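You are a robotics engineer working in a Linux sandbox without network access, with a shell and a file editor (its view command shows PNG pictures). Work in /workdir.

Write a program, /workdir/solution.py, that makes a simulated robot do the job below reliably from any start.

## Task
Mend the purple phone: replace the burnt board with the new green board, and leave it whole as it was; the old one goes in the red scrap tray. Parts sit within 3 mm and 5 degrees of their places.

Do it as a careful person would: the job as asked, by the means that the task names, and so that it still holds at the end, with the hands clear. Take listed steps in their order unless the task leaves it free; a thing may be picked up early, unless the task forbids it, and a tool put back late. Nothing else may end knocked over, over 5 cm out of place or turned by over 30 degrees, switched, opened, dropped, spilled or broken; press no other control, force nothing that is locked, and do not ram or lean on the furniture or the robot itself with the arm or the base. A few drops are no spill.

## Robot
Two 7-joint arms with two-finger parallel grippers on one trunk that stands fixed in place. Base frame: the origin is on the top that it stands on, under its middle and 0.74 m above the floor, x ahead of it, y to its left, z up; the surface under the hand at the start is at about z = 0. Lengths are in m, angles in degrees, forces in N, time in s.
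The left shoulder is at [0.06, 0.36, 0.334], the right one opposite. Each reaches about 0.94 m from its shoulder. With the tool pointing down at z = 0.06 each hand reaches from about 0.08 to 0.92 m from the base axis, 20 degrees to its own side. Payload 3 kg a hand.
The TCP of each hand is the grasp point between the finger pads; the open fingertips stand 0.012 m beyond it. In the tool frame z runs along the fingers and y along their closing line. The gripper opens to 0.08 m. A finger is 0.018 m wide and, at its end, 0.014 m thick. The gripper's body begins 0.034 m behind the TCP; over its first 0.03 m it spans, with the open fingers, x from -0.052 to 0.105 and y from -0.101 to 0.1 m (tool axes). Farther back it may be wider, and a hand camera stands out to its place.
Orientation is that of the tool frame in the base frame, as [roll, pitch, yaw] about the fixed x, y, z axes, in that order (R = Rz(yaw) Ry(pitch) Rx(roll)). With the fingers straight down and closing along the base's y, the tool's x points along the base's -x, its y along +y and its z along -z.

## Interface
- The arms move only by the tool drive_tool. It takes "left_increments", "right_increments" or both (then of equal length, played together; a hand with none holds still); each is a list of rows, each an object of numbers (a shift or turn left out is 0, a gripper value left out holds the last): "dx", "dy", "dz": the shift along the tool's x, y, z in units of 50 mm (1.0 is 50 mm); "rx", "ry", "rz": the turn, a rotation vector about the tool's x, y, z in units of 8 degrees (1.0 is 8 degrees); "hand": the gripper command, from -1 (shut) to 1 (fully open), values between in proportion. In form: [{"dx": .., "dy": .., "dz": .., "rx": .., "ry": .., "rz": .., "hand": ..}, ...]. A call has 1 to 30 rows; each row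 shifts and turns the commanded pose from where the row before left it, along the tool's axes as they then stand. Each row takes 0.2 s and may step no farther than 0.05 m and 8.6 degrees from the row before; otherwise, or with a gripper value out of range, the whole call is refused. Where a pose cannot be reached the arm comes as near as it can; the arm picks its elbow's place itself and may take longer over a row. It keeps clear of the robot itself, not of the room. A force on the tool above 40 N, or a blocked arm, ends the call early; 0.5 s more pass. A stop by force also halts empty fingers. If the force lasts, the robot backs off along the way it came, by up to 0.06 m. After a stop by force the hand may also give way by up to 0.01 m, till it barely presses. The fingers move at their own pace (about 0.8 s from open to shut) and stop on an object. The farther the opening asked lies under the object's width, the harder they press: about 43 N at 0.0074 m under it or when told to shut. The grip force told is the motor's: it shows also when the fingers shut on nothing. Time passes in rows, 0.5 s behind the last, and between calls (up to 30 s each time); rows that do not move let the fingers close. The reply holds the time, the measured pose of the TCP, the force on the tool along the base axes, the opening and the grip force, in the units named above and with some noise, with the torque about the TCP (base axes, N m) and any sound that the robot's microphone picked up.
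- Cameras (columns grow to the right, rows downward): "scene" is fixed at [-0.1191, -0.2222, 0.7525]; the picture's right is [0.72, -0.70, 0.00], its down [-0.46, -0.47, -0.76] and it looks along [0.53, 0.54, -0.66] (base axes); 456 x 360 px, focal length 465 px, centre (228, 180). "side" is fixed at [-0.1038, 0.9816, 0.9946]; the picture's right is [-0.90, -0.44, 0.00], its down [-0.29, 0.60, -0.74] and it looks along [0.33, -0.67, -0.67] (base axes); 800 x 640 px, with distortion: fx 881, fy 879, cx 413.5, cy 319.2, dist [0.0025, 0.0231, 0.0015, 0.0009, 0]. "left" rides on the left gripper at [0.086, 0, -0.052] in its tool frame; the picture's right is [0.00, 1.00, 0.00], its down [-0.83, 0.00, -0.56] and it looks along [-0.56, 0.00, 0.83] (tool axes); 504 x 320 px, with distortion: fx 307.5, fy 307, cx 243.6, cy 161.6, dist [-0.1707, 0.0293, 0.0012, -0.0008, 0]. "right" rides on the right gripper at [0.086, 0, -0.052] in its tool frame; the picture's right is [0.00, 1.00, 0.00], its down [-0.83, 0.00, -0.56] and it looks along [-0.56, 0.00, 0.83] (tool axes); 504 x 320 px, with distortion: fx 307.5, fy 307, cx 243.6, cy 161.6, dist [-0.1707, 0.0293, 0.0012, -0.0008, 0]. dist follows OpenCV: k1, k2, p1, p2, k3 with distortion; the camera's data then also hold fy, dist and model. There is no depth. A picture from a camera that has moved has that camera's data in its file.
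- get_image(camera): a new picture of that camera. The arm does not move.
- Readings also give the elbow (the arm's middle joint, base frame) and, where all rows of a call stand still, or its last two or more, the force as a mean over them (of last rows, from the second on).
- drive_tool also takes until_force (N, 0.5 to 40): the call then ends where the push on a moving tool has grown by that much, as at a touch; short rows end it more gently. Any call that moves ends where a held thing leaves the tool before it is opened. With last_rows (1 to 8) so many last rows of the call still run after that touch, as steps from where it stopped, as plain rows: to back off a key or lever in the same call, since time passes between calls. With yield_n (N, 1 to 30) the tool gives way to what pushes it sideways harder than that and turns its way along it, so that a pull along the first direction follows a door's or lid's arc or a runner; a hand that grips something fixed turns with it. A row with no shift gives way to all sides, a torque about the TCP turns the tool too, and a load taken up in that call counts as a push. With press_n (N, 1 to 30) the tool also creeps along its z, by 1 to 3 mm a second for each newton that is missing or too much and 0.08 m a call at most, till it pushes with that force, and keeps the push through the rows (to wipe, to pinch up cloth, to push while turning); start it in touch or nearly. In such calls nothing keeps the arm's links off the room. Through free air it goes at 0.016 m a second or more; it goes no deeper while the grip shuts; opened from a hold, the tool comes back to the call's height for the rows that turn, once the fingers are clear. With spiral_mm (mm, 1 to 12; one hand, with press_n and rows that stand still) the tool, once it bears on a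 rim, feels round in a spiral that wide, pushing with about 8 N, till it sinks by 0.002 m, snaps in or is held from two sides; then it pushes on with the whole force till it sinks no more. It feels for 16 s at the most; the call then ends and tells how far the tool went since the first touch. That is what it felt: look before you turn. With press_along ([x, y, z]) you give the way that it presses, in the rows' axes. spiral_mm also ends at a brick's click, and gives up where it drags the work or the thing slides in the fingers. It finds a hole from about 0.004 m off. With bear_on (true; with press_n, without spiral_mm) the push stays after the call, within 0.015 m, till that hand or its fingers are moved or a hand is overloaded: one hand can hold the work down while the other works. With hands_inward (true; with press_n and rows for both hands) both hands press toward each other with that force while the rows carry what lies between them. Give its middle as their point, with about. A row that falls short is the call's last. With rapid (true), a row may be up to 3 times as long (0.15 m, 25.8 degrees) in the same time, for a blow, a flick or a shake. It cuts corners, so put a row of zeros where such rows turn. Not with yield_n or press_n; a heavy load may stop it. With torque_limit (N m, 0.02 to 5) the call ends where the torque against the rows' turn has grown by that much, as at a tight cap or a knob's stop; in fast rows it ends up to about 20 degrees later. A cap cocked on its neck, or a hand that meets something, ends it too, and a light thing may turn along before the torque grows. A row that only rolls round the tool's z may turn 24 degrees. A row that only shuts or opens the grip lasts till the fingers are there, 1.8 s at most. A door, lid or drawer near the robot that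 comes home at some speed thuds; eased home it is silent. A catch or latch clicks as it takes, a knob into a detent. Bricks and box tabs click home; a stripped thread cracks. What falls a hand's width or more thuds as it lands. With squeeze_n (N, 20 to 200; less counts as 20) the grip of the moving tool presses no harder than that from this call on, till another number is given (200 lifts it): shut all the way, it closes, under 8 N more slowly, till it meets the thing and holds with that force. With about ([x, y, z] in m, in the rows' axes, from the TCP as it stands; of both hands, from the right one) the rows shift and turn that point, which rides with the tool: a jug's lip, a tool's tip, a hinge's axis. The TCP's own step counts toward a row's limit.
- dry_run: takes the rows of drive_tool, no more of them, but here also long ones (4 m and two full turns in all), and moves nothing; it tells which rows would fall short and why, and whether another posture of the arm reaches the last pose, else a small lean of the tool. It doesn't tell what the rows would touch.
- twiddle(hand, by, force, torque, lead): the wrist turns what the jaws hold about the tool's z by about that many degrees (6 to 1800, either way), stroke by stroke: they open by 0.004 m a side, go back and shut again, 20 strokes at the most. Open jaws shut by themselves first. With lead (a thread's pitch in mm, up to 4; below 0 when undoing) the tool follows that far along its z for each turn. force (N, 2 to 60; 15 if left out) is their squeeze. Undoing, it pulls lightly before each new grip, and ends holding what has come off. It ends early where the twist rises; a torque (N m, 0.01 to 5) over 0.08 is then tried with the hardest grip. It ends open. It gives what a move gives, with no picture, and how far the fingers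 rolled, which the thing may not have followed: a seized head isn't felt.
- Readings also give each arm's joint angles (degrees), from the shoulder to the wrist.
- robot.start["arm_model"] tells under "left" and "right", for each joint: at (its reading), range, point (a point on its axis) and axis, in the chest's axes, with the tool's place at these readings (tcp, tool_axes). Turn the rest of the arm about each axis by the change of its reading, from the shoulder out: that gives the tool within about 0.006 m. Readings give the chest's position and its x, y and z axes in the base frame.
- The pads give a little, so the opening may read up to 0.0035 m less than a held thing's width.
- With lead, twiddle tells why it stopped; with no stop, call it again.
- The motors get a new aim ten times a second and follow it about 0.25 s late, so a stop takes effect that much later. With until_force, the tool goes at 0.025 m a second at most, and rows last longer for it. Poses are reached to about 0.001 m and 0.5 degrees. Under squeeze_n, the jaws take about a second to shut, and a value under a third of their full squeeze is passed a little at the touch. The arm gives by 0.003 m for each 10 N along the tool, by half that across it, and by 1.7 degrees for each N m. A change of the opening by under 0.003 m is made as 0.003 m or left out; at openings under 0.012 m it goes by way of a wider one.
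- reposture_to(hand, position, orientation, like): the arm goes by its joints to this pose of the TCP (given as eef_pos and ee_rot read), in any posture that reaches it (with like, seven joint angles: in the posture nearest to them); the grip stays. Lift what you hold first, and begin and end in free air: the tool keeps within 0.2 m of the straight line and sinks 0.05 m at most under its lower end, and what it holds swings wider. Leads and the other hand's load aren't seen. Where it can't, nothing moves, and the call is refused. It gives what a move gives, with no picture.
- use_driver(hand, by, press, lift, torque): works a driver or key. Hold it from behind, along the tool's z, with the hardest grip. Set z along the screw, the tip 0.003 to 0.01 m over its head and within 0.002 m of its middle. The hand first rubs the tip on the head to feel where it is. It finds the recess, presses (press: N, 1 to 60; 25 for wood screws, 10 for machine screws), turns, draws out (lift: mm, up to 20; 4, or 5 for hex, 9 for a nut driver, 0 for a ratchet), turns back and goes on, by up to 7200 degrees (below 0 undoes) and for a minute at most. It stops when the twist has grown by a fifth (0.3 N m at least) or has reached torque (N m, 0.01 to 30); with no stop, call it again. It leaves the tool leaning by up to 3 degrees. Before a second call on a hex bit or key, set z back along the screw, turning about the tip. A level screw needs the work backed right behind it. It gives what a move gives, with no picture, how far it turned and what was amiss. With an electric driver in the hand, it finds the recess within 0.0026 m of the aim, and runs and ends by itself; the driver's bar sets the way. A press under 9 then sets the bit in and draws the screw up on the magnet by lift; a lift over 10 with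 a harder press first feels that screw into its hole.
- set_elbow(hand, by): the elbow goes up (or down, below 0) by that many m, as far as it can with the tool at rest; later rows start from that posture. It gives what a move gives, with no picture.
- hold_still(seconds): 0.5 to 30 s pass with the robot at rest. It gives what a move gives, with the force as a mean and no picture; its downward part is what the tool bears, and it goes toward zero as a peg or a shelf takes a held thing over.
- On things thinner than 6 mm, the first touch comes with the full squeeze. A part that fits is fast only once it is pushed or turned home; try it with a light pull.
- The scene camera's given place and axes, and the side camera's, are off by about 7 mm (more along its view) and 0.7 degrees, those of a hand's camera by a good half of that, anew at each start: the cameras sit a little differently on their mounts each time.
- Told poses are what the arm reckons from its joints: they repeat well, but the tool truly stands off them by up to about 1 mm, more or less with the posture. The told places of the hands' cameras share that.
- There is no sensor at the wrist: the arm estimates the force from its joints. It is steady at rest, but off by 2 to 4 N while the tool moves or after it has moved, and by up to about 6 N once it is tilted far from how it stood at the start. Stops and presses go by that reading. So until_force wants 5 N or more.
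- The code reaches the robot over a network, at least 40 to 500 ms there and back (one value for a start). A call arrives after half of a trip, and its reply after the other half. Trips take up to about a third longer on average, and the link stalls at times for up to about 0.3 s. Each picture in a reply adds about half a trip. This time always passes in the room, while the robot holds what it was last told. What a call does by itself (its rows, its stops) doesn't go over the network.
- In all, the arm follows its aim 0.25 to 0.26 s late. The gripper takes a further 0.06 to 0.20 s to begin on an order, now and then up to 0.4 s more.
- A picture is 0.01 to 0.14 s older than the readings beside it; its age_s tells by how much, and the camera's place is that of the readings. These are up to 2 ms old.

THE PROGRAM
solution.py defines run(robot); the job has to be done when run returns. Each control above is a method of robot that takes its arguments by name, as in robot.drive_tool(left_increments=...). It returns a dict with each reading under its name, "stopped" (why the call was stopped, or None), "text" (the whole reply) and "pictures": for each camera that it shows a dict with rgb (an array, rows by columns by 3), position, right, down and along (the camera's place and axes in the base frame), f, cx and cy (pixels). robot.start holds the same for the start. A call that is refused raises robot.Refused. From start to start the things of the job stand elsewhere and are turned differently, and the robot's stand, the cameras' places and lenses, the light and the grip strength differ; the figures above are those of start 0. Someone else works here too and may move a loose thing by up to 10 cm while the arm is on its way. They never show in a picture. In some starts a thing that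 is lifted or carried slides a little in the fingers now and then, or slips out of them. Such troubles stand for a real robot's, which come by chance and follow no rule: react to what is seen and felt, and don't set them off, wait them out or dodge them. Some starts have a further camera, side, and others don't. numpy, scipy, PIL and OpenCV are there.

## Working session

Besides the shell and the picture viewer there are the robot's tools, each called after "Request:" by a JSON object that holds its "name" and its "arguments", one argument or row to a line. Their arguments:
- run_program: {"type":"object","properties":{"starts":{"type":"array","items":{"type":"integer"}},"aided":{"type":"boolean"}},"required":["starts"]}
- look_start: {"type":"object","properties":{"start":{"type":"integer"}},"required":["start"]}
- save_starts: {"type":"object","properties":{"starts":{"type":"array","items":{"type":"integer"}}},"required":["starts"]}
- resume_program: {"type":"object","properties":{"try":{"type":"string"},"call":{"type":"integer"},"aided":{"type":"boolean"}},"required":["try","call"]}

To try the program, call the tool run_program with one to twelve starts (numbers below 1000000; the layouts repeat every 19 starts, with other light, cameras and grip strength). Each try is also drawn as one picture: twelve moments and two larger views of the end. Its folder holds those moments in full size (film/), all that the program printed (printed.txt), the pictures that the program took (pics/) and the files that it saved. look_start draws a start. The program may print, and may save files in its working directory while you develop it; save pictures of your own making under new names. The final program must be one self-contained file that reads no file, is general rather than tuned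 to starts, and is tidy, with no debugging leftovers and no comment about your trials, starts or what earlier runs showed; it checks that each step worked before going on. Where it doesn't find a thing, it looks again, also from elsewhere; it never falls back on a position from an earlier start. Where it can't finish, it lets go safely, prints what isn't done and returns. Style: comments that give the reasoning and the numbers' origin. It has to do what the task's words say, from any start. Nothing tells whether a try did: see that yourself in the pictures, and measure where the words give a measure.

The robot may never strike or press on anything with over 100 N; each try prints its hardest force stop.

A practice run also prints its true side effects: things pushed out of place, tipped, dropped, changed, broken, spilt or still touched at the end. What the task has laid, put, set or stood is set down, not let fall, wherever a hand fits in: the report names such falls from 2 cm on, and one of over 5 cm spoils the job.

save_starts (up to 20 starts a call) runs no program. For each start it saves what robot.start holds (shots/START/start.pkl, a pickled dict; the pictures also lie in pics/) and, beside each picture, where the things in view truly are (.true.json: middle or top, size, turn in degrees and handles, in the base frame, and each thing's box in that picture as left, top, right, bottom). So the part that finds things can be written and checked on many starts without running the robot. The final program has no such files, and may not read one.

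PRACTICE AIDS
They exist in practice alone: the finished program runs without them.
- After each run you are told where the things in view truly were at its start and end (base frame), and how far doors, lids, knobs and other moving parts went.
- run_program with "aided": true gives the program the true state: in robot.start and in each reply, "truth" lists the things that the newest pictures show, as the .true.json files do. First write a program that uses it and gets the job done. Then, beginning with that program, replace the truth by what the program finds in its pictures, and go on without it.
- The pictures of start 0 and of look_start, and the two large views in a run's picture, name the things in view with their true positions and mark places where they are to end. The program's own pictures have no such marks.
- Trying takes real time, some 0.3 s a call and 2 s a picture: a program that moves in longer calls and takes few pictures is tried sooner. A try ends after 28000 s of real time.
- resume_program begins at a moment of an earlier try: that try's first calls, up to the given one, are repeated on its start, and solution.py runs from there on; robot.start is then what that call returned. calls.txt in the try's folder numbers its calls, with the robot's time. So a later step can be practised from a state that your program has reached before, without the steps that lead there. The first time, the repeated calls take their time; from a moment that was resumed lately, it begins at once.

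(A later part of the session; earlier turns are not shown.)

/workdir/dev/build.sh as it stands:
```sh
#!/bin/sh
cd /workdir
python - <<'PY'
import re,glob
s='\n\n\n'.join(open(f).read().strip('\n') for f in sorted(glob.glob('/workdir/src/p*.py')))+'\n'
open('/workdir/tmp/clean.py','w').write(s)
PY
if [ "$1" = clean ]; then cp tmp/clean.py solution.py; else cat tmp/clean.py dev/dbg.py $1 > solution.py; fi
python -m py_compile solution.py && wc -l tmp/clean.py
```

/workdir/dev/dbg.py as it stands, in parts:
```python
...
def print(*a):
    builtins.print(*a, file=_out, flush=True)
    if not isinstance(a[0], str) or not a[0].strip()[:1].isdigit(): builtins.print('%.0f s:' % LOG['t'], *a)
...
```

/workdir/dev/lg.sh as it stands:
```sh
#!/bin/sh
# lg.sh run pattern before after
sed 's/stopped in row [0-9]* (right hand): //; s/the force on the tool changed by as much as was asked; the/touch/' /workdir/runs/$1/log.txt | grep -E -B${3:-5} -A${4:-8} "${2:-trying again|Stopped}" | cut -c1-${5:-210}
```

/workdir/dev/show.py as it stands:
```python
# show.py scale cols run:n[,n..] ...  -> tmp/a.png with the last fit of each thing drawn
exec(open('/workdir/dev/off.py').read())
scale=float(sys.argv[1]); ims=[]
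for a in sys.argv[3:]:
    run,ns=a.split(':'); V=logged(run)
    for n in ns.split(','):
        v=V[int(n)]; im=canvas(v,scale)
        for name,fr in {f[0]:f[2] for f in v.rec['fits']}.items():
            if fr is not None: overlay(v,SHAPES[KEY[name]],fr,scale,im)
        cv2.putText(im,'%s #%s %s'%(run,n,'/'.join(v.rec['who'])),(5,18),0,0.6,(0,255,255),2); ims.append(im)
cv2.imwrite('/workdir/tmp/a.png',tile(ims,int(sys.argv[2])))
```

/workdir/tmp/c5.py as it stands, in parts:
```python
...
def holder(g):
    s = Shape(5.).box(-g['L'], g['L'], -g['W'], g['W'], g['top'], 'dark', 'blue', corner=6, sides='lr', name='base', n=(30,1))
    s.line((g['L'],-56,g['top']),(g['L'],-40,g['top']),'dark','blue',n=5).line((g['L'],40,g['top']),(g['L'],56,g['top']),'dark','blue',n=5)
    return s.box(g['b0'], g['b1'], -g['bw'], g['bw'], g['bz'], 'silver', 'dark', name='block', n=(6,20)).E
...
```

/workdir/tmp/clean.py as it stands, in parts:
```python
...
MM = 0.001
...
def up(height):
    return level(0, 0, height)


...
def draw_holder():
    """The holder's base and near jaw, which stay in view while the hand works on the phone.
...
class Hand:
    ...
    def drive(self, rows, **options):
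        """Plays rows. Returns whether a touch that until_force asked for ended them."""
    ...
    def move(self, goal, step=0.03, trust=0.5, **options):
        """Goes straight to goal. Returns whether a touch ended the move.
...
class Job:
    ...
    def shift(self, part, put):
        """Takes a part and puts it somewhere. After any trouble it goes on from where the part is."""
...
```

```bash
cd /workdir && cat > dev/e16.py <<'EOF'

RES = []
def pull(self, part, lifted):
    h = self.hand
    part.seated, self.holder.shape = False, draw_holder()
    want = sum(not p.seated for p in self.covering + [self.old])
    z0 = h.tool[2, 3]; most = 0; how = 'grip'
    for i in range(16):
        if h.open_catches >= want: break
        most = -h.force[2]; how = 'slow'
        if h.tool[2, 3] - z0 > 0.003: break
        h.move(up(0.0008) @ h.aim, trust=0)
    for d in (0.010, 0.02, 0.03, 0.05, 0.08):
        if h.open_catches >= want: break
        how = 'TUG%d' % (d/MM)
        h.drive([{'dz': -d/0.05}, {'dz': (d-0.004)/0.05}], rapid=d > 0.05)
        h.aim = up(0.004) @ h.aim
        if h.open_catches < want: h.move(up(-0.004) @ h.aim, trust=0)
    RES.append('%s %.0f %s%s' % (part.name, most, how, '' if h.open_catches >= want else ' STUCK'))
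    h.open_catches = want
    h.move(lifted, step=0.004, trust=0)
Job.pull = pull
_steps = Job.steps
Job.steps = lambda self: _steps(self)[:5] + [('x', lambda: self.shift(self.old, self.lay_aside))]
_run2 = run
def run(robot):
    try: _run2(robot)
    finally: builtins.print(RES)
EOF
dev/build.sh dev/e16.py
```

```text
1092 tmp/clean.py
```

Request:
{"name": "run_program", "arguments": {
  "starts": [101,109,120,121,122,123,124,125,126,127,128,129],
  "aided": true
}}

```text
start 101: the program ran to its end; ended at 296 s after 285 calls; force stops 2, the hardest at 40 N; side effects: none; picture: runs/022_start101/film.png
truly, at the start (base frame, m): new green board middle [0.292, 0.257, 0.016], turned -103.0 degrees; purple back cover middle [0.325, 0.05, 0.035], turned -90.0 degrees; scrap top [0.38, 0.205, 0.004], turned -90.0 degrees; leaflet middle [0.581, 0.138, 0.133], turned -86.0 degrees; red scrap tray middle [0.38, 0.205, 0.01], turned -90.0 degrees; port board rest middle [0.29, 0.257, 0.007], turned -103.0 degrees; clamped phone middle [0.329, 0.05, 0.019], turned -90.0 degrees; green battery cell middle [0.362, -0.355, 0.013], turned -90.0 degrees
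truly, at the end (base frame, m): new green board middle [0.292, 0.257, 0.016], turned -103.0 degrees; white speaker bar middle [0.345, -0.145, 0.002], turned -89.0 degrees; silver battery pack middle [0.409, -0.145, 0.003], turned -90.0 degrees; black aerial cover middle [0.288, -0.067, 0.004], turned -87.0 degrees; purple back cover middle [0.385, -0.066, 0.005], turned -90.0 degrees; burnt board middle [0.269, -0.048, 0.008], turned -84.0 degrees; scrap top [0.38, 0.205, 0.004], turned -90.0 degrees; clamped phone middle [0.325, 0.049, 0.019], turned -89.0 degrees; red scrap tray middle [0.38, 0.205, 0.01], turned -90.0 degrees; green battery cell middle [0.248, -0.355, 0.013], turned -90.0 degrees; green battery cell middle [0.286, -0.355, 0.013], turned -90.0 degrees; port board rest middle [0.29, 0.257, 0.007], turned -103.0 degrees; green battery cell middle [0.324, -0.355, 0.013], turned -90.0 degrees; white cell rest middle [0.305, -0.355, 0.003], turned -90.0 degrees; green battery cell middle [0.362, -0.355, 0.013], turned -90.0 degrees; leaflet middle [0.581, 0.138, 0.133], turned -86.0 degrees
136 s: burnt board: the fingers closed to 54 mm; trying again
158 s: burnt board: it left the fingers; trying again
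190 s: burnt board: it does not stay where it was seen; trying again
217 s: burnt board: it does not stay where it was seen; trying again
252 s: burnt board: it does not stay where it was seen; trying again
275 s: burnt board: stopped in row 10 (right hand): the force on the tool passed its limit at 40 N (the readings are from after the stop); the commanded pose is now the measured one; trying again
291 s: burnt board: stopped in row 10 (right hand): the force on the tool passed its limit at 40 N (the readings are from after the stop); the commanded pose is now the measured one; trying again
293 s: Stopped: the burnt board could not be handled. Not done: x.
['back cover 9 slow', 'aerial 3 slow', 'battery 12 slow', 'speaker 2 slow', 'burnt board 14 TUG20']

start 109: the program ran to its end; ended at 219 s after 156 calls; force stops 1, the hardest at 40 N; side effects: none; picture: runs/022_start109/film.png
truly, at the start (base frame, m): new green board middle [0.276, 0.197, 0.016], turned -83.0 degrees; purple back cover middle [0.325, 0.05, 0.035], turned -90.0 degrees; scrap top [0.38, 0.205, 0.004], turned -90.0 degrees; leaflet middle [0.606, 0.017, 0.133], turned -85.0 degrees; clamped phone middle [0.329, 0.05, 0.019], turned -90.0 degrees; red scrap tray middle [0.38, 0.205, 0.01], turned -90.0 degrees
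truly, at the end (base frame, m): new green board middle [0.276, 0.197, 0.016], turned -83.0 degrees; white speaker bar middle [0.346, -0.145, 0.002], turned -90.0 degrees; silver battery pack middle [0.411, -0.145, 0.003], turned -90.0 degrees; black aerial cover middle [0.287, -0.064, 0.004], turned -90.0 degrees; purple back cover middle [0.386, -0.064, 0.005], turned -90.0 degrees; burnt board middle [0.293, -0.144, 0.003], turned -90.0 degrees; scrap top [0.38, 0.205, 0.004], turned -90.0 degrees; clamped phone middle [0.324, 0.05, 0.019], turned -90.0 degrees; green battery cell middle [0.286, -0.355, 0.013], turned -90.0 degrees; green battery cell middle [0.324, -0.355, 0.013], turned -90.0 degrees; green battery cell middle [0.248, -0.355, 0.013], turned -90.0 degrees; white cell rest middle [0.305, -0.355, 0.003], turned -90.0 degrees; green battery cell middle [0.362, -0.355, 0.013], turned -90.0 degrees; leaflet middle [0.606, 0.017, 0.133], turned -85.0 degrees; port board rest middle [0.274, 0.197, 0.007], turned -83.0 degrees; red scrap tray middle [0.38, 0.205, 0.01], turned -90.0 degrees
160 s: speaker: stopped in row 9 (right hand): the force on the tool passed its limit at 40 N (the readings are from after the stop); the commanded pose is now the measured one; trying again
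213 s: The phone is whole with its new board, and the burnt one is in the scrap tray.
['back cover 12 slow', 'aerial 0 grip', 'battery 15 slow', 'speaker 2 slow', 'burnt board 14 TUG30']

start 120: the program ran to its end; ended at 168 s after 144 calls; force stops 0; side effects: none; picture: runs/022_start120/film.png
truly, at the start (base frame, m): new green board middle [0.292, 0.257, 0.016], turned -103.0 degrees; purple back cover middle [0.325, 0.05, 0.035], turned -90.0 degrees; scrap top [0.38, 0.205, 0.004], turned -90.0 degrees; leaflet middle [0.581, 0.138, 0.133], turned -86.0 degrees; red scrap tray middle [0.38, 0.205, 0.01], turned -90.0 degrees; port board rest middle [0.29, 0.257, 0.007], turned -103.0 degrees; clamped phone middle [0.329, 0.05, 0.019], turned -90.0 degrees
truly, at the end (base frame, m): new green board middle [0.292, 0.257, 0.016], turned -103.0 degrees; white speaker bar middle [0.346, -0.145, 0.002], turned -90.0 degrees; silver battery pack middle [0.41, -0.145, 0.003], turned -90.0 degrees; black aerial cover middle [0.286, -0.064, 0.004], turned -90.0 degrees; purple back cover middle [0.385, -0.065, 0.005], turned -90.0 degrees; burnt board middle [0.294, -0.146, 0.003], turned -90.0 degrees; scrap top [0.38, 0.205, 0.004], turned -90.0 degrees; clamped phone middle [0.329, 0.05, 0.019], turned -90.0 degrees; green battery cell middle [0.286, -0.355, 0.013], turned -90.0 degrees; green battery cell middle [0.324, -0.355, 0.013], turned -90.0 degrees; green battery cell middle [0.248, -0.355, 0.013], turned -90.0 degrees; white cell rest middle [0.305, -0.355, 0.003], turned -90.0 degrees; green battery cell middle [0.362, -0.355, 0.013], turned -90.0 degrees; red scrap tray middle [0.38, 0.205, 0.01], turned -90.0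 degrees; leaflet middle [0.581, 0.138, 0.133], turned -86.0 degrees; orange bank lid middle [0.415, -0.52, 0.007], turned -90.0 degrees
163 s: The phone is whole with its new board, and the burnt one is in the scrap tray.
['back cover 8 slow', 'aerial 3 slow', 'battery 11 slow', 'speaker 2 slow', 'burnt board 3 slow']

start 121: the program ran to its end; ended at 155 s after 141 calls; force stops 0; side effects: none; picture: runs/022_start121/film.png
truly, at the start (base frame, m): new green board middle [0.231, 0.19, 0.016], turned -52.0 degrees; purple back cover middle [0.325, 0.05, 0.035], turned -90.0 degrees; scrap top [0.38, 0.205, 0.004], turned -90.0 degrees; leaflet middle [0.571, -0.005, 0.133], turned -84.0 degrees; red scrap tray middle [0.38, 0.205, 0.01], turned -90.0 degrees
truly, at the end (base frame, m): new green board middle [0.231, 0.19, 0.016], turned -52.0 degrees; white speaker bar middle [0.347, -0.144, 0.002], turned -90.0 degrees; silver battery pack middle [0.411, -0.144, 0.003], turned -90.0 degrees; black aerial cover middle [0.286, -0.064, 0.004], turned -90.0 degrees; purple back cover middle [0.385, -0.065, 0.005], turned -90.0 degrees; burnt board middle [0.292, -0.145, 0.003], turned -89.0 degrees; scrap top [0.38, 0.205, 0.004], turned -90.0 degrees; clamped phone middle [0.329, 0.05, 0.019], turned -90.0 degrees; green battery cell middle [0.286, -0.355, 0.013], turned -90.0 degrees; green battery cell middle [0.248, -0.355, 0.013], turned -90.0 degrees; green battery cell middle [0.324, -0.355, 0.013], turned -90.0 degrees; white cell rest middle [0.305, -0.355, 0.003], turned -90.0 degrees; green battery cell middle [0.362, -0.355, 0.013], turned -90.0 degrees; leaflet middle [0.571, -0.005, 0.133], turned -84.0 degrees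; port board rest middle [0.229, 0.188, 0.007], turned -52.0 degrees; red scrap tray middle [0.38, 0.205, 0.01], turned -90.0 degrees
151 s: The phone is whole with its new board, and the burnt one is in the scrap tray.
['back cover 8 slow', 'aerial 0 grip', 'battery 13 slow', 'speaker 2 slow', 'burnt board 14 slow']

start 122: the program ran to its end; ended at 164 s after 152 calls; force stops 2, the hardest at 40 N; side effects: none; picture: runs/022_start122/film.png
truly, at the start (base frame, m): new green board middle [0.248, 0.197, 0.016], turned -56.0 degrees; purple back cover middle [0.325, 0.05, 0.035], turned -90.0 degrees; scrap top [0.38, 0.205, 0.004], turned -90.0 degrees; leaflet middle [0.583, -0.022, 0.133], turned -84.0 degrees; red scrap tray middle [0.38, 0.205, 0.01], turned -90.0 degrees; port board rest middle [0.246, 0.196, 0.007], turned -56.0 degrees; clamped phone middle [0.329, 0.05, 0.019], turned -90.0 degrees; green battery cell middle [0.362, -0.355, 0.013], turned -90.0 degrees; green battery cell middle [0.324, -0.355, 0.013], turned -90.0 degrees
truly, at the end (base frame, m): new green board middle [0.248, 0.197, 0.016], turned -56.0 degrees; white speaker bar middle [0.346, -0.145, 0.002], turned -90.0 degrees; silver battery pack middle [0.41, -0.145, 0.003], turned -90.0 degrees; black aerial cover middle [0.286, -0.064, 0.004], turned -89.0 degrees; purple back cover middle [0.385, -0.065, 0.005], turned -90.0 degrees; burnt board middle [0.292, -0.145, 0.003], turned -89.0 degrees; scrap top [0.38, 0.205, 0.004], turned -90.0 degrees; clamped phone middle [0.329, 0.05, 0.019], turned -90.0 degrees; green battery cell middle [0.286, -0.355, 0.013], turned -90.0 degrees; green battery cell middle [0.248, -0.355, 0.013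], turned -90.0 degrees; green battery cell middle [0.324, -0.355, 0.013], turned -90.0 degrees; white cell rest middle [0.305, -0.355, 0.003], turned -90.0 degrees; green battery cell middle [0.362, -0.355, 0.013], turned -90.0 degrees; leaflet middle [0.583, -0.022, 0.133], turned -84.0 degrees; port board rest middle [0.246, 0.196, 0.007], turned -56.0 degrees; red scrap tray middle [0.38, 0.205, 0.01], turned -90.0 degrees
74 s: aerial: stopped in row 9 (right hand): the force on the tool passed its limit at 40 N (the readings are from after the stop); the commanded pose is now the measured one; trying again
126 s: speaker: stopped in row 8 (right hand): the force on the tool passed its limit at 40 N (the readings are from after the stop); the commanded pose is now the measured one; trying again
159 s: The phone is whole with its new board, and the burnt one is in the scrap tray.
['back cover 9 slow', 'aerial 1 slow', 'battery 10 slow', 'speaker 0 slow', 'burnt board 7 slow']

start 123: the program ran to its end; ended at 203 s after 172 calls; force stops 0; side effects: none; picture: runs/022_start123/film.png
truly, at the start (base frame, m): new green board middle [0.258, 0.213, 0.016], turned -67.0 degrees; purple back cover middle [0.325, 0.05, 0.035], turned -90.0 degrees; scrap top [0.38, 0.205, 0.004], turned -90.0 degrees; leaflet middle [0.581, 0.109, 0.133], turned -88.0 degrees; red scrap tray middle [0.38, 0.205, 0.01], turned -90.0 degrees; port board rest middle [0.256, 0.212, 0.007], turned -67.0 degrees; clamped phone middle [0.329, 0.05, 0.019], turned -90.0 degrees
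truly, at the end (base frame, m): new green board middle [0.258, 0.213, 0.016], turned -67.0 degrees; white speaker bar middle [0.346, -0.145, 0.002], turned -90.0 degrees; silver battery pack middle [0.412, -0.144, 0.003], turned -90.0 degrees; black aerial cover middle [0.287, -0.065, 0.004], turned -90.0 degrees; purple back cover middle [0.385, -0.065, 0.005], turned -90.0 degrees; burnt board middle [0.293, -0.145, 0.003], turned -89.0 degrees; scrap top [0.38, 0.205, 0.004], turned -90.0 degrees; clamped phone middle [0.329, 0.05, 0.019], turned -90.0 degrees; green battery cell middle [0.286, -0.355, 0.013], turned -90.0 degrees; green battery cell middle [0.248, -0.355, 0.013], turned -90.0 degrees; green battery cell middle [0.324, -0.355, 0.013], turned -90.0 degrees; white cell rest middle [0.305, -0.355, 0.003], turned -90.0 degrees; green battery cell middle [0.362, -0.355, 0.013], turned -90.0 degrees; leaflet middle [0.581, 0.109, 0.133], turned -88.0 degrees; port board rest middle [0.256, 0.212, 0.007], turned -67.0 degrees; red scrap tray middle [0.38, 0.205, 0.01], turned -90.0 degrees
198 s: The phone is whole with its new board, and the burnt one is in the scrap tray.
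['back cover 11 slow', 'aerial 2 slow', 'battery 12 slow', 'speaker -1 slow', 'burnt board 12 slow']

start 124: the program ran to its end; ended at 183 s after 131 calls; force stops 0; side effects: none; picture: runs/022_start124/film.png
truly, at the start (base frame, m): new green board middle [0.223, 0.186, 0.016], turned -122.0 degrees; purple back cover middle [0.325, 0.05, 0.035], turned -90.0 degrees; scrap top [0.38, 0.205, 0.004], turned -90.0 degrees; leaflet middle [0.578, -0.042, 0.133], turned -80.0 degrees; clamped phone middle [0.329, 0.05, 0.019], turned -90.0 degrees; red scrap tray middle [0.38, 0.205, 0.01], turned -90.0 degrees; green battery cell middle [0.362, -0.355, 0.013], turned -90.0 degrees; green battery cell middle [0.324, -0.355, 0.013], turned -90.0 degrees; white cell rest middle [0.305, -0.355, 0.003], turned -90.0 degrees; green battery cell middle [0.286, -0.355, 0.013], turned -90.0 degrees; green battery cell middle [0.248, -0.355, 0.013], turned -90.0 degrees
truly, at the end (base frame, m): new green board middle [0.223, 0.186, 0.016], turned -122.0 degrees; white speaker bar middle [0.345, -0.146, 0.002], turned -89.0 degrees; silver battery pack middle [0.411, -0.145, 0.003], turned -90.0 degrees; black aerial cover middle [0.287, -0.065, 0.004], turned -90.0 degrees; purple back cover middle [0.385, -0.065, 0.005], turned -90.0 degrees; burnt board middle [0.292, -0.146, 0.003], turned -89.0 degrees; scrap top [0.38, 0.205, 0.004], turned -90.0 degrees; clamped phone middle [0.329, 0.049, 0.019], turned -90.0 degrees; green battery cell middle [0.286, -0.355, 0.013], turned -90.0 degrees; green battery cell middle [0.248, -0.355, 0.013], turned -90.0 degrees; green battery cell middle [0.324, -0.355, 0.013], turned -90.0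 degrees; white cell rest middle [0.305, -0.355, 0.003], turned -90.0 degrees; green battery cell middle [0.362, -0.355, 0.013], turned -90.0 degrees; leaflet middle [0.578, -0.042, 0.133], turned -80.0 degrees; port board rest middle [0.221, 0.187, 0.007], turned -122.0 degrees; red scrap tray middle [0.38, 0.205, 0.01], turned -90.0 degrees
177 s: The phone is whole with its new board, and the burnt one is in the scrap tray.
['back cover 6 slow', 'aerial 0 grip', 'battery 0 grip', 'speaker 0 grip', 'burnt board 8 slow']

start 125: the program ran to its end; ended at 198 s after 140 calls; force stops 0; side effects: none; picture: runs/022_start125/film.png
truly, at the start (base frame, m): new green board middle [0.245, 0.229, 0.016], turned -94.0 degrees; purple back cover middle [0.325, 0.05, 0.035], turned -90.0 degrees; scrap top [0.371, 0.175, 0.004], turned -170.0 degrees; leaflet middle [0.57, -0.023, 0.133], turned -97.0 degrees; red scrap tray middle [0.371, 0.175, 0.01], turned -170.0 degrees; clamped phone middle [0.329, 0.05, 0.019], turned -90.0 degrees
truly, at the end (base frame, m): new green board middle [0.245, 0.229, 0.016], turned -94.0 degrees; white speaker bar middle [0.347, -0.144, 0.002], turned -89.0 degrees; silver battery pack middle [0.411, -0.145, 0.003], turned -90.0 degrees; black aerial cover middle [0.287, -0.062, 0.004], turned -90.0 degrees; purple back cover middle [0.385, -0.065, 0.005], turned -90.0 degrees; burnt board middle [0.294, -0.146, 0.003], turned -90.0 degrees; scrap top [0.371, 0.175, 0.004], turned -170.0 degrees; clamped phone middle [0.329, 0.049, 0.019], turned -90.0 degrees; green battery cell middle [0.286, -0.355, 0.013], turned -90.0 degrees; green battery cell middle [0.324, -0.355, 0.013], turned -90.0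 degrees; green battery cell middle [0.248, -0.355, 0.013], turned -90.0 degrees; white cell rest middle [0.305, -0.355, 0.003], turned -90.0 degrees; green battery cell middle [0.362, -0.355, 0.013], turned -90.0 degrees; leaflet middle [0.57, -0.023, 0.133], turned -97.0 degrees; red scrap tray middle [0.371, 0.175, 0.01], turned -170.0 degrees; port board rest middle [0.242, 0.229, 0.007], turned -94.0 degrees
192 s: The phone is whole with its new board, and the burnt one is in the scrap tray.
['back cover 10 slow', 'aerial -1 slow', 'battery 10 slow', 'speaker 0 grip', 'burnt board 13 slow']

start 126: the program ran to its end; ended at 164 s after 144 calls; force stops 0; side effects: none; picture: runs/022_start126/film.png
truly, at the start (base frame, m): new green board middle [0.247, 0.19, 0.016], turned -89.0 degrees; purple back cover middle [0.325, 0.05, 0.035], turned -90.0 degrees; scrap top [0.38, 0.205, 0.004], turned -90.0 degrees; leaflet middle [0.594, 0.144, 0.133], turned -83.0 degrees; red scrap tray middle [0.38, 0.205, 0.01], turned -90.0 degrees; clamped phone middle [0.329, 0.05, 0.019], turned -90.0 degrees; green battery cell middle [0.362, -0.355, 0.013], turned -90.0 degrees; port board rest middle [0.245, 0.19, 0.007], turned -89.0 degrees
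truly, at the end (base frame, m): new green board middle [0.247, 0.19, 0.016], turned -89.0 degrees; white speaker bar middle [0.346, -0.145, 0.002], turned -89.0 degrees; silver battery pack middle [0.412, -0.145, 0.003], turned -90.0 degrees; black aerial cover middle [0.287, -0.064, 0.004], turned -90.0 degrees; purple back cover middle [0.385, -0.065, 0.005], turned -90.0 degrees; burnt board middle [0.294, -0.145, 0.003], turned -89.0 degrees; scrap top [0.38, 0.205, 0.004], turned -90.0 degrees; clamped phone middle [0.329, 0.05, 0.019], turned -90.0 degrees; green battery cell middle [0.286, -0.355, 0.013], turned -90.0 degrees; green battery cell middle [0.324, -0.355, 0.013], turned -90.0 degrees; green battery cell middle [0.248, -0.355, 0.013], turned -90.0 degrees; white cell rest middle [0.305, -0.355, 0.003], turned -90.0 degrees; green battery cell middle [0.362, -0.355, 0.013], turned -90.0 degrees; port board rest middle [0.245, 0.19, 0.007], turned -89.0 degrees; red scrap tray middle [0.38, 0.205, 0.01], turned -90.0 degrees; leaflet middle [0.594, 0.144, 0.133], turned -83.0 degrees
160 s: The phone is whole with its new board, and the burnt one is in the scrap tray.
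['back cover 10 slow', 'aerial 6 slow', 'battery 9 slow', 'speaker -0 slow', 'burnt board 9 slow']

start 127: the program ran to its end; ended at 169 s after 151 calls; force stops 0; side effects: none; picture: runs/022_start127/film.png
truly, at the start (base frame, m): new green board middle [0.209, 0.169, 0.016], turned -110.0 degrees; purple back cover middle [0.325, 0.05, 0.035], turned -90.0 degrees; scrap top [0.38, 0.205, 0.004], turned -90.0 degrees; leaflet middle [0.579, -0.024, 0.133], turned -92.0 degrees; red scrap tray middle [0.38, 0.205, 0.01], turned -90.0 degrees; clamped phone middle [0.329, 0.05, 0.019], turned -90.0 degrees
truly, at the end (base frame, m): new green board middle [0.209, 0.169, 0.016], turned -110.0 degrees; white speaker bar middle [0.347, -0.145, 0.002], turned -89.0 degrees; silver battery pack middle [0.41, -0.145, 0.003], turned -90.0 degrees; black aerial cover middle [0.287, -0.065, 0.004], turned -90.0 degrees; purple back cover middle [0.385, -0.065, 0.005], turned -90.0 degrees; burnt board middle [0.294, -0.145, 0.003], turned -89.0 degrees; scrap top [0.38, 0.205, 0.004], turned -90.0 degrees; clamped phone middle [0.329, 0.049, 0.019], turned -90.0 degrees; green battery cell middle [0.286, -0.355, 0.013], turned -90.0 degrees; green battery cell middle [0.324, -0.355, 0.013], turned -90.0 degrees; green battery cell middle [0.248, -0.355, 0.013], turned -90.0 degrees; white cell rest middle [0.305, -0.355, 0.003], turned -90.0 degrees; green battery cell middle [0.362, -0.355, 0.013], turned -90.0 degrees; leaflet middle [0.579, -0.024, 0.133], turned -92.0 degrees; port board rest middle [0.207, 0.169, 0.007], turned -110.0 degrees; red scrap tray middle [0.38, 0.205, 0.01], turned -90.0 degrees
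164 s: The phone is whole with its new board, and the burnt one is in the scrap tray.
['back cover 10 slow', 'aerial 10 slow', 'battery 12 slow', 'speaker 2 slow', 'burnt board 14 slow']

start 128: the program ran to its end; ended at 359 s after 304 calls; force stops 0; side effects: none; picture: runs/022_start128/film.png
truly, at the start (base frame, m): new green board middle [0.276, 0.197, 0.016], turned -83.0 degrees; purple back cover middle [0.325, 0.05, 0.035], turned -90.0 degrees; scrap top [0.38, 0.205, 0.004], turned -90.0 degrees; leaflet middle [0.606, 0.017, 0.133], turned -85.0 degrees; red scrap tray middle [0.38, 0.205, 0.01], turned -90.0 degrees; port board rest middle [0.274, 0.197, 0.007], turned -83.0 degrees
truly, at the end (base frame, m): new green board middle [0.276, 0.197, 0.016], turned -83.0 degrees; white speaker bar middle [0.282, 0.05, 0.035], turned -90.0 degrees; silver battery pack middle [0.347, -0.019, 0.014], turned -90.0 degrees; black aerial cover middle [0.287, -0.065, 0.004], turned -90.0 degrees; purple back cover middle [0.38, -0.079, 0.005], turned -88.0 degrees; burnt board middle [0.281, 0.05, 0.034], turned -90.0 degrees; scrap top [0.38, 0.205, 0.004], turned -90.0 degrees; clamped phone middle [0.329, 0.05, 0.019], turned -90.0 degrees; leaflet middle [0.606, 0.017, 0.133], turned -85.0 degrees; red scrap tray middle [0.38, 0.205, 0.01], turned -90.0 degrees; port board rest middle [0.274, 0.197, 0.007], turned -83.0 degrees
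115 s: battery: it left the fingers; trying again
160 s: battery: it does not stay where it was seen; trying again
198 s: battery: it does not stay where it was seen; trying again
237 s: battery: it does not stay where it was seen; trying again
275 s: battery: it does not stay where it was seen; trying again
313 s: battery: it does not stay where it was seen; trying again
352 s: battery: it does not stay where it was seen; trying again
353 s: Stopped: the battery could not be handled. Not done: take off the battery; take off the speaker; x.
['back cover 0 slow', 'aerial 0 grip', 'battery 11 slow']

start 129: the program ran to its end; ended at 196 s after 163 calls; force stops 1, the hardest at 40 N; side effects: none; picture: runs/022_start129/film.png
truly, at the start (base frame, m): new green board middle [0.272, 0.305, 0.016], turned -115.0 degrees; purple back cover middle [0.325, 0.1, 0.035], turned -90.0 degrees; scrap top [0.38, 0.255, 0.004], turned -90.0 degrees; leaflet middle [0.591, 0.223, 0.133], turned -91.0 degrees; clamped phone middle [0.329, 0.1, 0.019], turned -90.0 degrees; red scrap tray middle [0.38, 0.255, 0.01], turned -90.0 degrees; port board rest middle [0.27, 0.306, 0.007], turned -115.0 degrees
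truly, at the end (base frame, m): new green board middle [0.272, 0.305, 0.016], turned -115.0 degrees; white speaker bar middle [0.345, -0.095, 0.002], turned -89.0 degrees; silver battery pack middle [0.411, -0.094, 0.003], turned -90.0 degrees; black aerial cover middle [0.285, -0.014, 0.004], turned -90.0 degrees; purple back cover middle [0.386, -0.014, 0.005], turned -90.0 degrees; burnt board middle [0.291, -0.095, 0.003], turned -90.0 degrees; scrap top [0.38, 0.255, 0.004], turned -90.0 degrees; clamped phone middle [0.329, 0.1, 0.019], turned -90.0 degrees; green battery cell middle [0.286, -0.305, 0.013], turned -90.0 degrees; green battery cell middle [0.248, -0.305, 0.013], turned -90.0 degrees; green battery cell middle [0.324, -0.305, 0.013], turned -90.0 degrees; white cell rest middle [0.305, -0.305, 0.003], turned -90.0 degrees; green battery cell middle [0.362, -0.305, 0.013], turned -90.0 degrees; red scrap tray middle [0.38, 0.255, 0.01], turned -90.0 degrees; orange bank lid middle [0.415, -0.47, 0.007], turned -90.0 degrees; orange bank shell middle [0.315, -0.48, 0.006], turned -90.0 degrees
87 s: aerial: stopped in row 8 (right hand): the force on the tool passed its limit at 40 N (the readings are from after the stop); the commanded pose is now the measured one; trying again
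161 s: burnt board: the fingers closed to 54 mm; trying again
191 s: The phone is whole with its new board, and the burnt one is in the scrap tray.
['back cover 10 slow', 'aerial 4 slow', 'battery 12 slow', 'speaker 3 slow', 'burnt board 9 slow']
```

```bash
cd /workdir && dev/lg.sh 022_start101 "closed to 54|left the fingers" 4 7 190 | head -48; echo; dev/lg.sh 022_start129 "closed to 54" 4 5 190
```

```text
 129.0   #27 lay_aside/set_down see speaker 1.00 [345.0 -144.9 -0.5 yaw 0.3 tilt 0.0] d [-0.   0.6  0.  -0.   0.   0.5] T ([0.345, -0.145, 0.002], 1.0, 0)
 129.0 TAKE burnt board
 131.9   #28 take/approach see phone 1.00 [325.1 49.3 -0.5 yaw -0.0 tilt 0.0] d [-0.5 -0.2 -0.1 -0.  -0.   0.1] T ([0.329, 0.05, 0.019], 0.0, 0)
 135.3   #29 take/approach see phone 1.00 [325.5 49.0 -0.6 yaw -0.4 tilt 0.0] d [ 0.4 -0.3 -0.   0.  -0.  -0.3] T ([0.329, 0.05, 0.019], 0.0, 0)
burnt board: the fingers closed to 54 mm; trying again
 138.6 TAKE burnt board
 140.2   #30 take/approach see phone 1.00 [325.4 49.2 -0.5 yaw -0.1 tilt 0.0] d [-0.   0.2  0.   0.  -0.   0.3] T ([0.329, 0.05, 0.019], 0.0, 0)
 143.5   #31 take/approach see phone 1.00 [325.7 49.3 -0.5 yaw 0.1 tilt 0.0] d [ 0.3  0.1  0.1  0.  -0.   0.1] T ([0.329, 0.05, 0.019], 0.0, 0)
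 155.4     heard: pop -> open 5
 156.2   #32 take see burnt board 0.77 [272.9 49.2 43.3 yaw 0.3 tilt 6.0] d [-1.1 -0.1 -0.7  0.1  6.1  0.2] T ([0.28, 0.05, 0.045], 0.0, 6)
 156.2     gap 44.9 hold [ 1.   0.1  0.8 -0.1 -6.1 -0.2] F [-0.1  0.8 -0.3]
 156.2 LAY_ASIDE burnt board
 157.9     stop: the held thing left the tool; the commanded pose is now the [280.7 -83.3 57.0 yaw 0.0 tilt 4.2] F [ 0.8  0.5 -0.6] gap 0.0205
burnt board: it left the fingers; trying again
 159.7 TAKE burnt board
 161.8   #33 take/approach see burnt board -0.24 [275.7 -83.5 -0.5 yaw -0.8 tilt 0.0] d  T ([0.269, -0.048, 0.008], 6.0, 22)
 161.8   #33 take/approach search burnt board -0.36 [278.0 -54.4 -0.5 yaw 121.3 tilt 0.0] d  T ([0.269, -0.048, 0.008], 6.0, 22)
 161.8   #33 take/approach search burnt board -0.41 [287.4 -60.2 3.4 yaw -168.3 tilt 9.0] d  T ([0.269, -0.048, 0.008], 6.0, 22)
 161.8   #33 take/approach search burnt board -0.47 [257.9 -50.8 13.0 yaw 6.7 tilt 0.0] d  T ([0.269, -0.048, 0.008], 6.0, 22)
 161.8   #33 take/approach search burnt board 0.77 [262.5 -49.2 4.2 yaw 6.7 tilt 19.2] d [-17.9  34.2   4.7   2.  -19.1   6.3] T ([0.269, -0.048, 0.008], 6.0, 22)
 166.0   #34 take/approach see burnt board 0.80 [262.8 -48.7 4.3 yaw 6.5 tilt 19.2] d [ 0.3  0.4 -0.  -0.   0.  -0.2] T ([0.269, -0.048, 0.008], 6.0, 22)

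 152.4   #28 lay_aside/set_down see speaker 1.00 [345.3 -94.7 -0.7 yaw 0.6 tilt 0.0] d [-0.1  0.3 -0.  -0.  -0.   0.7] T ([0.345, -0.095, 0.002], 1.0, 0)
 152.4 TAKE burnt board
 155.9   #29 take/approach see phone 1.00 [326.2 100.3 -0.5 yaw 0.0 tilt 0.0] d [ 0.7  0.3  0.1 -0.   0.   0. ] T ([0.329, 0.1, 0.019], 0.0, 0)
 159.8   #30 take/approach see phone 1.00 [325.6 100.1 -0.5 yaw -0.0 tilt 0.0] d [-0.6 -0.2  0.   0.  -0.  -0. ] T ([0.329, 0.1, 0.019], 0.0, 0)
burnt board: the fingers closed to 54 mm; trying again
 163.8 TAKE burnt board
 165.8   #31 take/approach see phone 1.00 [325.8 100.1 -0.4 yaw 0.0 tilt 0.0] d [ 0.2 -0.   0.1  0.   0.   0.1] T ([0.329, 0.1, 0.019], 0.0, 0)
 169.9   #32 take/approach see phone 1.00 [325.6 100.1 -0.5 yaw -0.0 tilt 0.0] d [-0.2 -0.  -0.1  0.  -0.  -0.1] T ([0.329, 0.1, 0.019], 0.0, 0)
 178.6     heard: pop -> open 5
 179.7   #33 take see burnt board 0.77 [273.3 99.9 43.6 yaw 0.4 tilt 0.4] d [-1.6 -0.  -0.1 -0.   0.1  0.3] T ([0.281, 0.1, 0.046], 1.0, 0)
```

```bash
cd /workdir && dev/lg.sh 022_start128 "left the fingers" 7 14 190
```

```text
  98.0   #18 take/approach see phone 0.96 [325.1 49.8 -0.2 yaw -0.1 tilt 0.0] d [-0.2 -0.5  0.  -0.   0.  -0.2] T ([0.329, 0.05, 0.019], 0.0, 0)
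 102.5   #19 take/approach see phone 0.99 [325.1 49.7 -0.1 yaw -0.0 tilt 0.0] d [ 0.  -0.1  0.2  0.   0.   0. ] T ([0.329, 0.05, 0.019], 0.0, 0)
 111.3     heard: pop -> open 3
 113.3   #20 take see battery 0.97 [319.2 49.9 43.9 yaw 0.1 tilt 0.0] d [ 0.3 -0.   0.4  0.  -0.2  0.3] T ([0.319, 0.05, 0.047], 0.0, 0)
 113.3     gap 42.8 hold [-0.3  0.  -0.4 -0.   0.2 -0.3] F [-0.4  0.8 -1.4]
 113.3 LAY_ASIDE battery
 115.3     stop: the held thing left the tool; the commanded pose is now the [364.3 -47.3 56.7 yaw -0.1 tilt 0.2] F [-0.7  1.4 -0.4] gap 0.0202
battery: it left the fingers; trying again
 117.6 TAKE battery
 120.5   #21 take/approach see battery -0.17 [360.9 -47.7 -0.0 yaw -4.3 tilt 0.0] d  T ([0.347, -0.019, 0.014], 0.0, 30)
 120.5   #21 take/approach search battery -0.17 [447.5 -18.8 -0.1 yaw -30.6 tilt 0.0] d  T ([0.347, -0.019, 0.014], 0.0, 30)
 120.5   #21 take/approach search battery -0.66 [413.1 -166.6 11.5 yaw 144.8 tilt 36.4] d  T ([0.347, -0.019, 0.014], 0.0, 30)
 120.5   #21 take/approach search battery -0.32 [435.0 94.6 13.5 yaw -163.1 tilt 0.0] d  T ([0.347, -0.019, 0.014], 0.0, 30)
 120.5   #21 take/approach search battery -0.56 [394.0 -149.0 23.5 yaw 144.4 tilt 35.7] d  T ([0.347, -0.019, 0.014], 0.0, 30)
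 120.5   #21 take/approach search battery -0.32 [407.1 57.5 34.0 yaw -132.0 tilt 0.0] d  T ([0.347, -0.019, 0.014], 0.0, 30)
 120.5   #21 take/approach search battery -0.38 [400.3 55.9 33.0 yaw 107.1 tilt 11.9] d  T ([0.347, -0.019, 0.014], 0.0, 30)
 120.5 HUNT battery
 126.3   #22 take/approach/sight/hunt search battery -0.70 [346.2 -17.0 0.0 yaw 2.1 tilt 0.0] d  T ([0.347, -0.019, 0.014], 0.0, 30)
 126.3   #22 take/approach/sight/hunt search battery 0.95 [346.8 -17.4 8.8 yaw 0.8 tilt 33.4] d [-17.7  30.    8.9  33.3  -2.4  -0.2] T ([0.347, -0.019, 0.014], 0.0, 30)
 132.7   #23 take/approach see battery 0.90 [347.0 -16.1 10.6 yaw 0.3 tilt 30.4] d [ 0.3  2.   0.8 -2.9  2.4 -0.4] T ([0.347, -0.019, 0.014], 0.0, 30)
 135.7     stop: touch  [347.6 -23.1 42.7 yaw 0.3 tilt 30.9] F [-1.1  2.2  1.8] gap 0.0592
 135.7   #24 take/approach see battery 1.00 [346.9 -16.4 10.5 yaw 0.2 tilt 30.4] d [-0.2 -0.3  0.1 -0.  -0.  -0. ] T ([0.347, -0.019, 0.014], 0.0, 30)
```

```bash
cd /workdir && python dev/show.py 1.5 2 022_start128:21,23 022_start101:29,34
```

```text
(no output)
```

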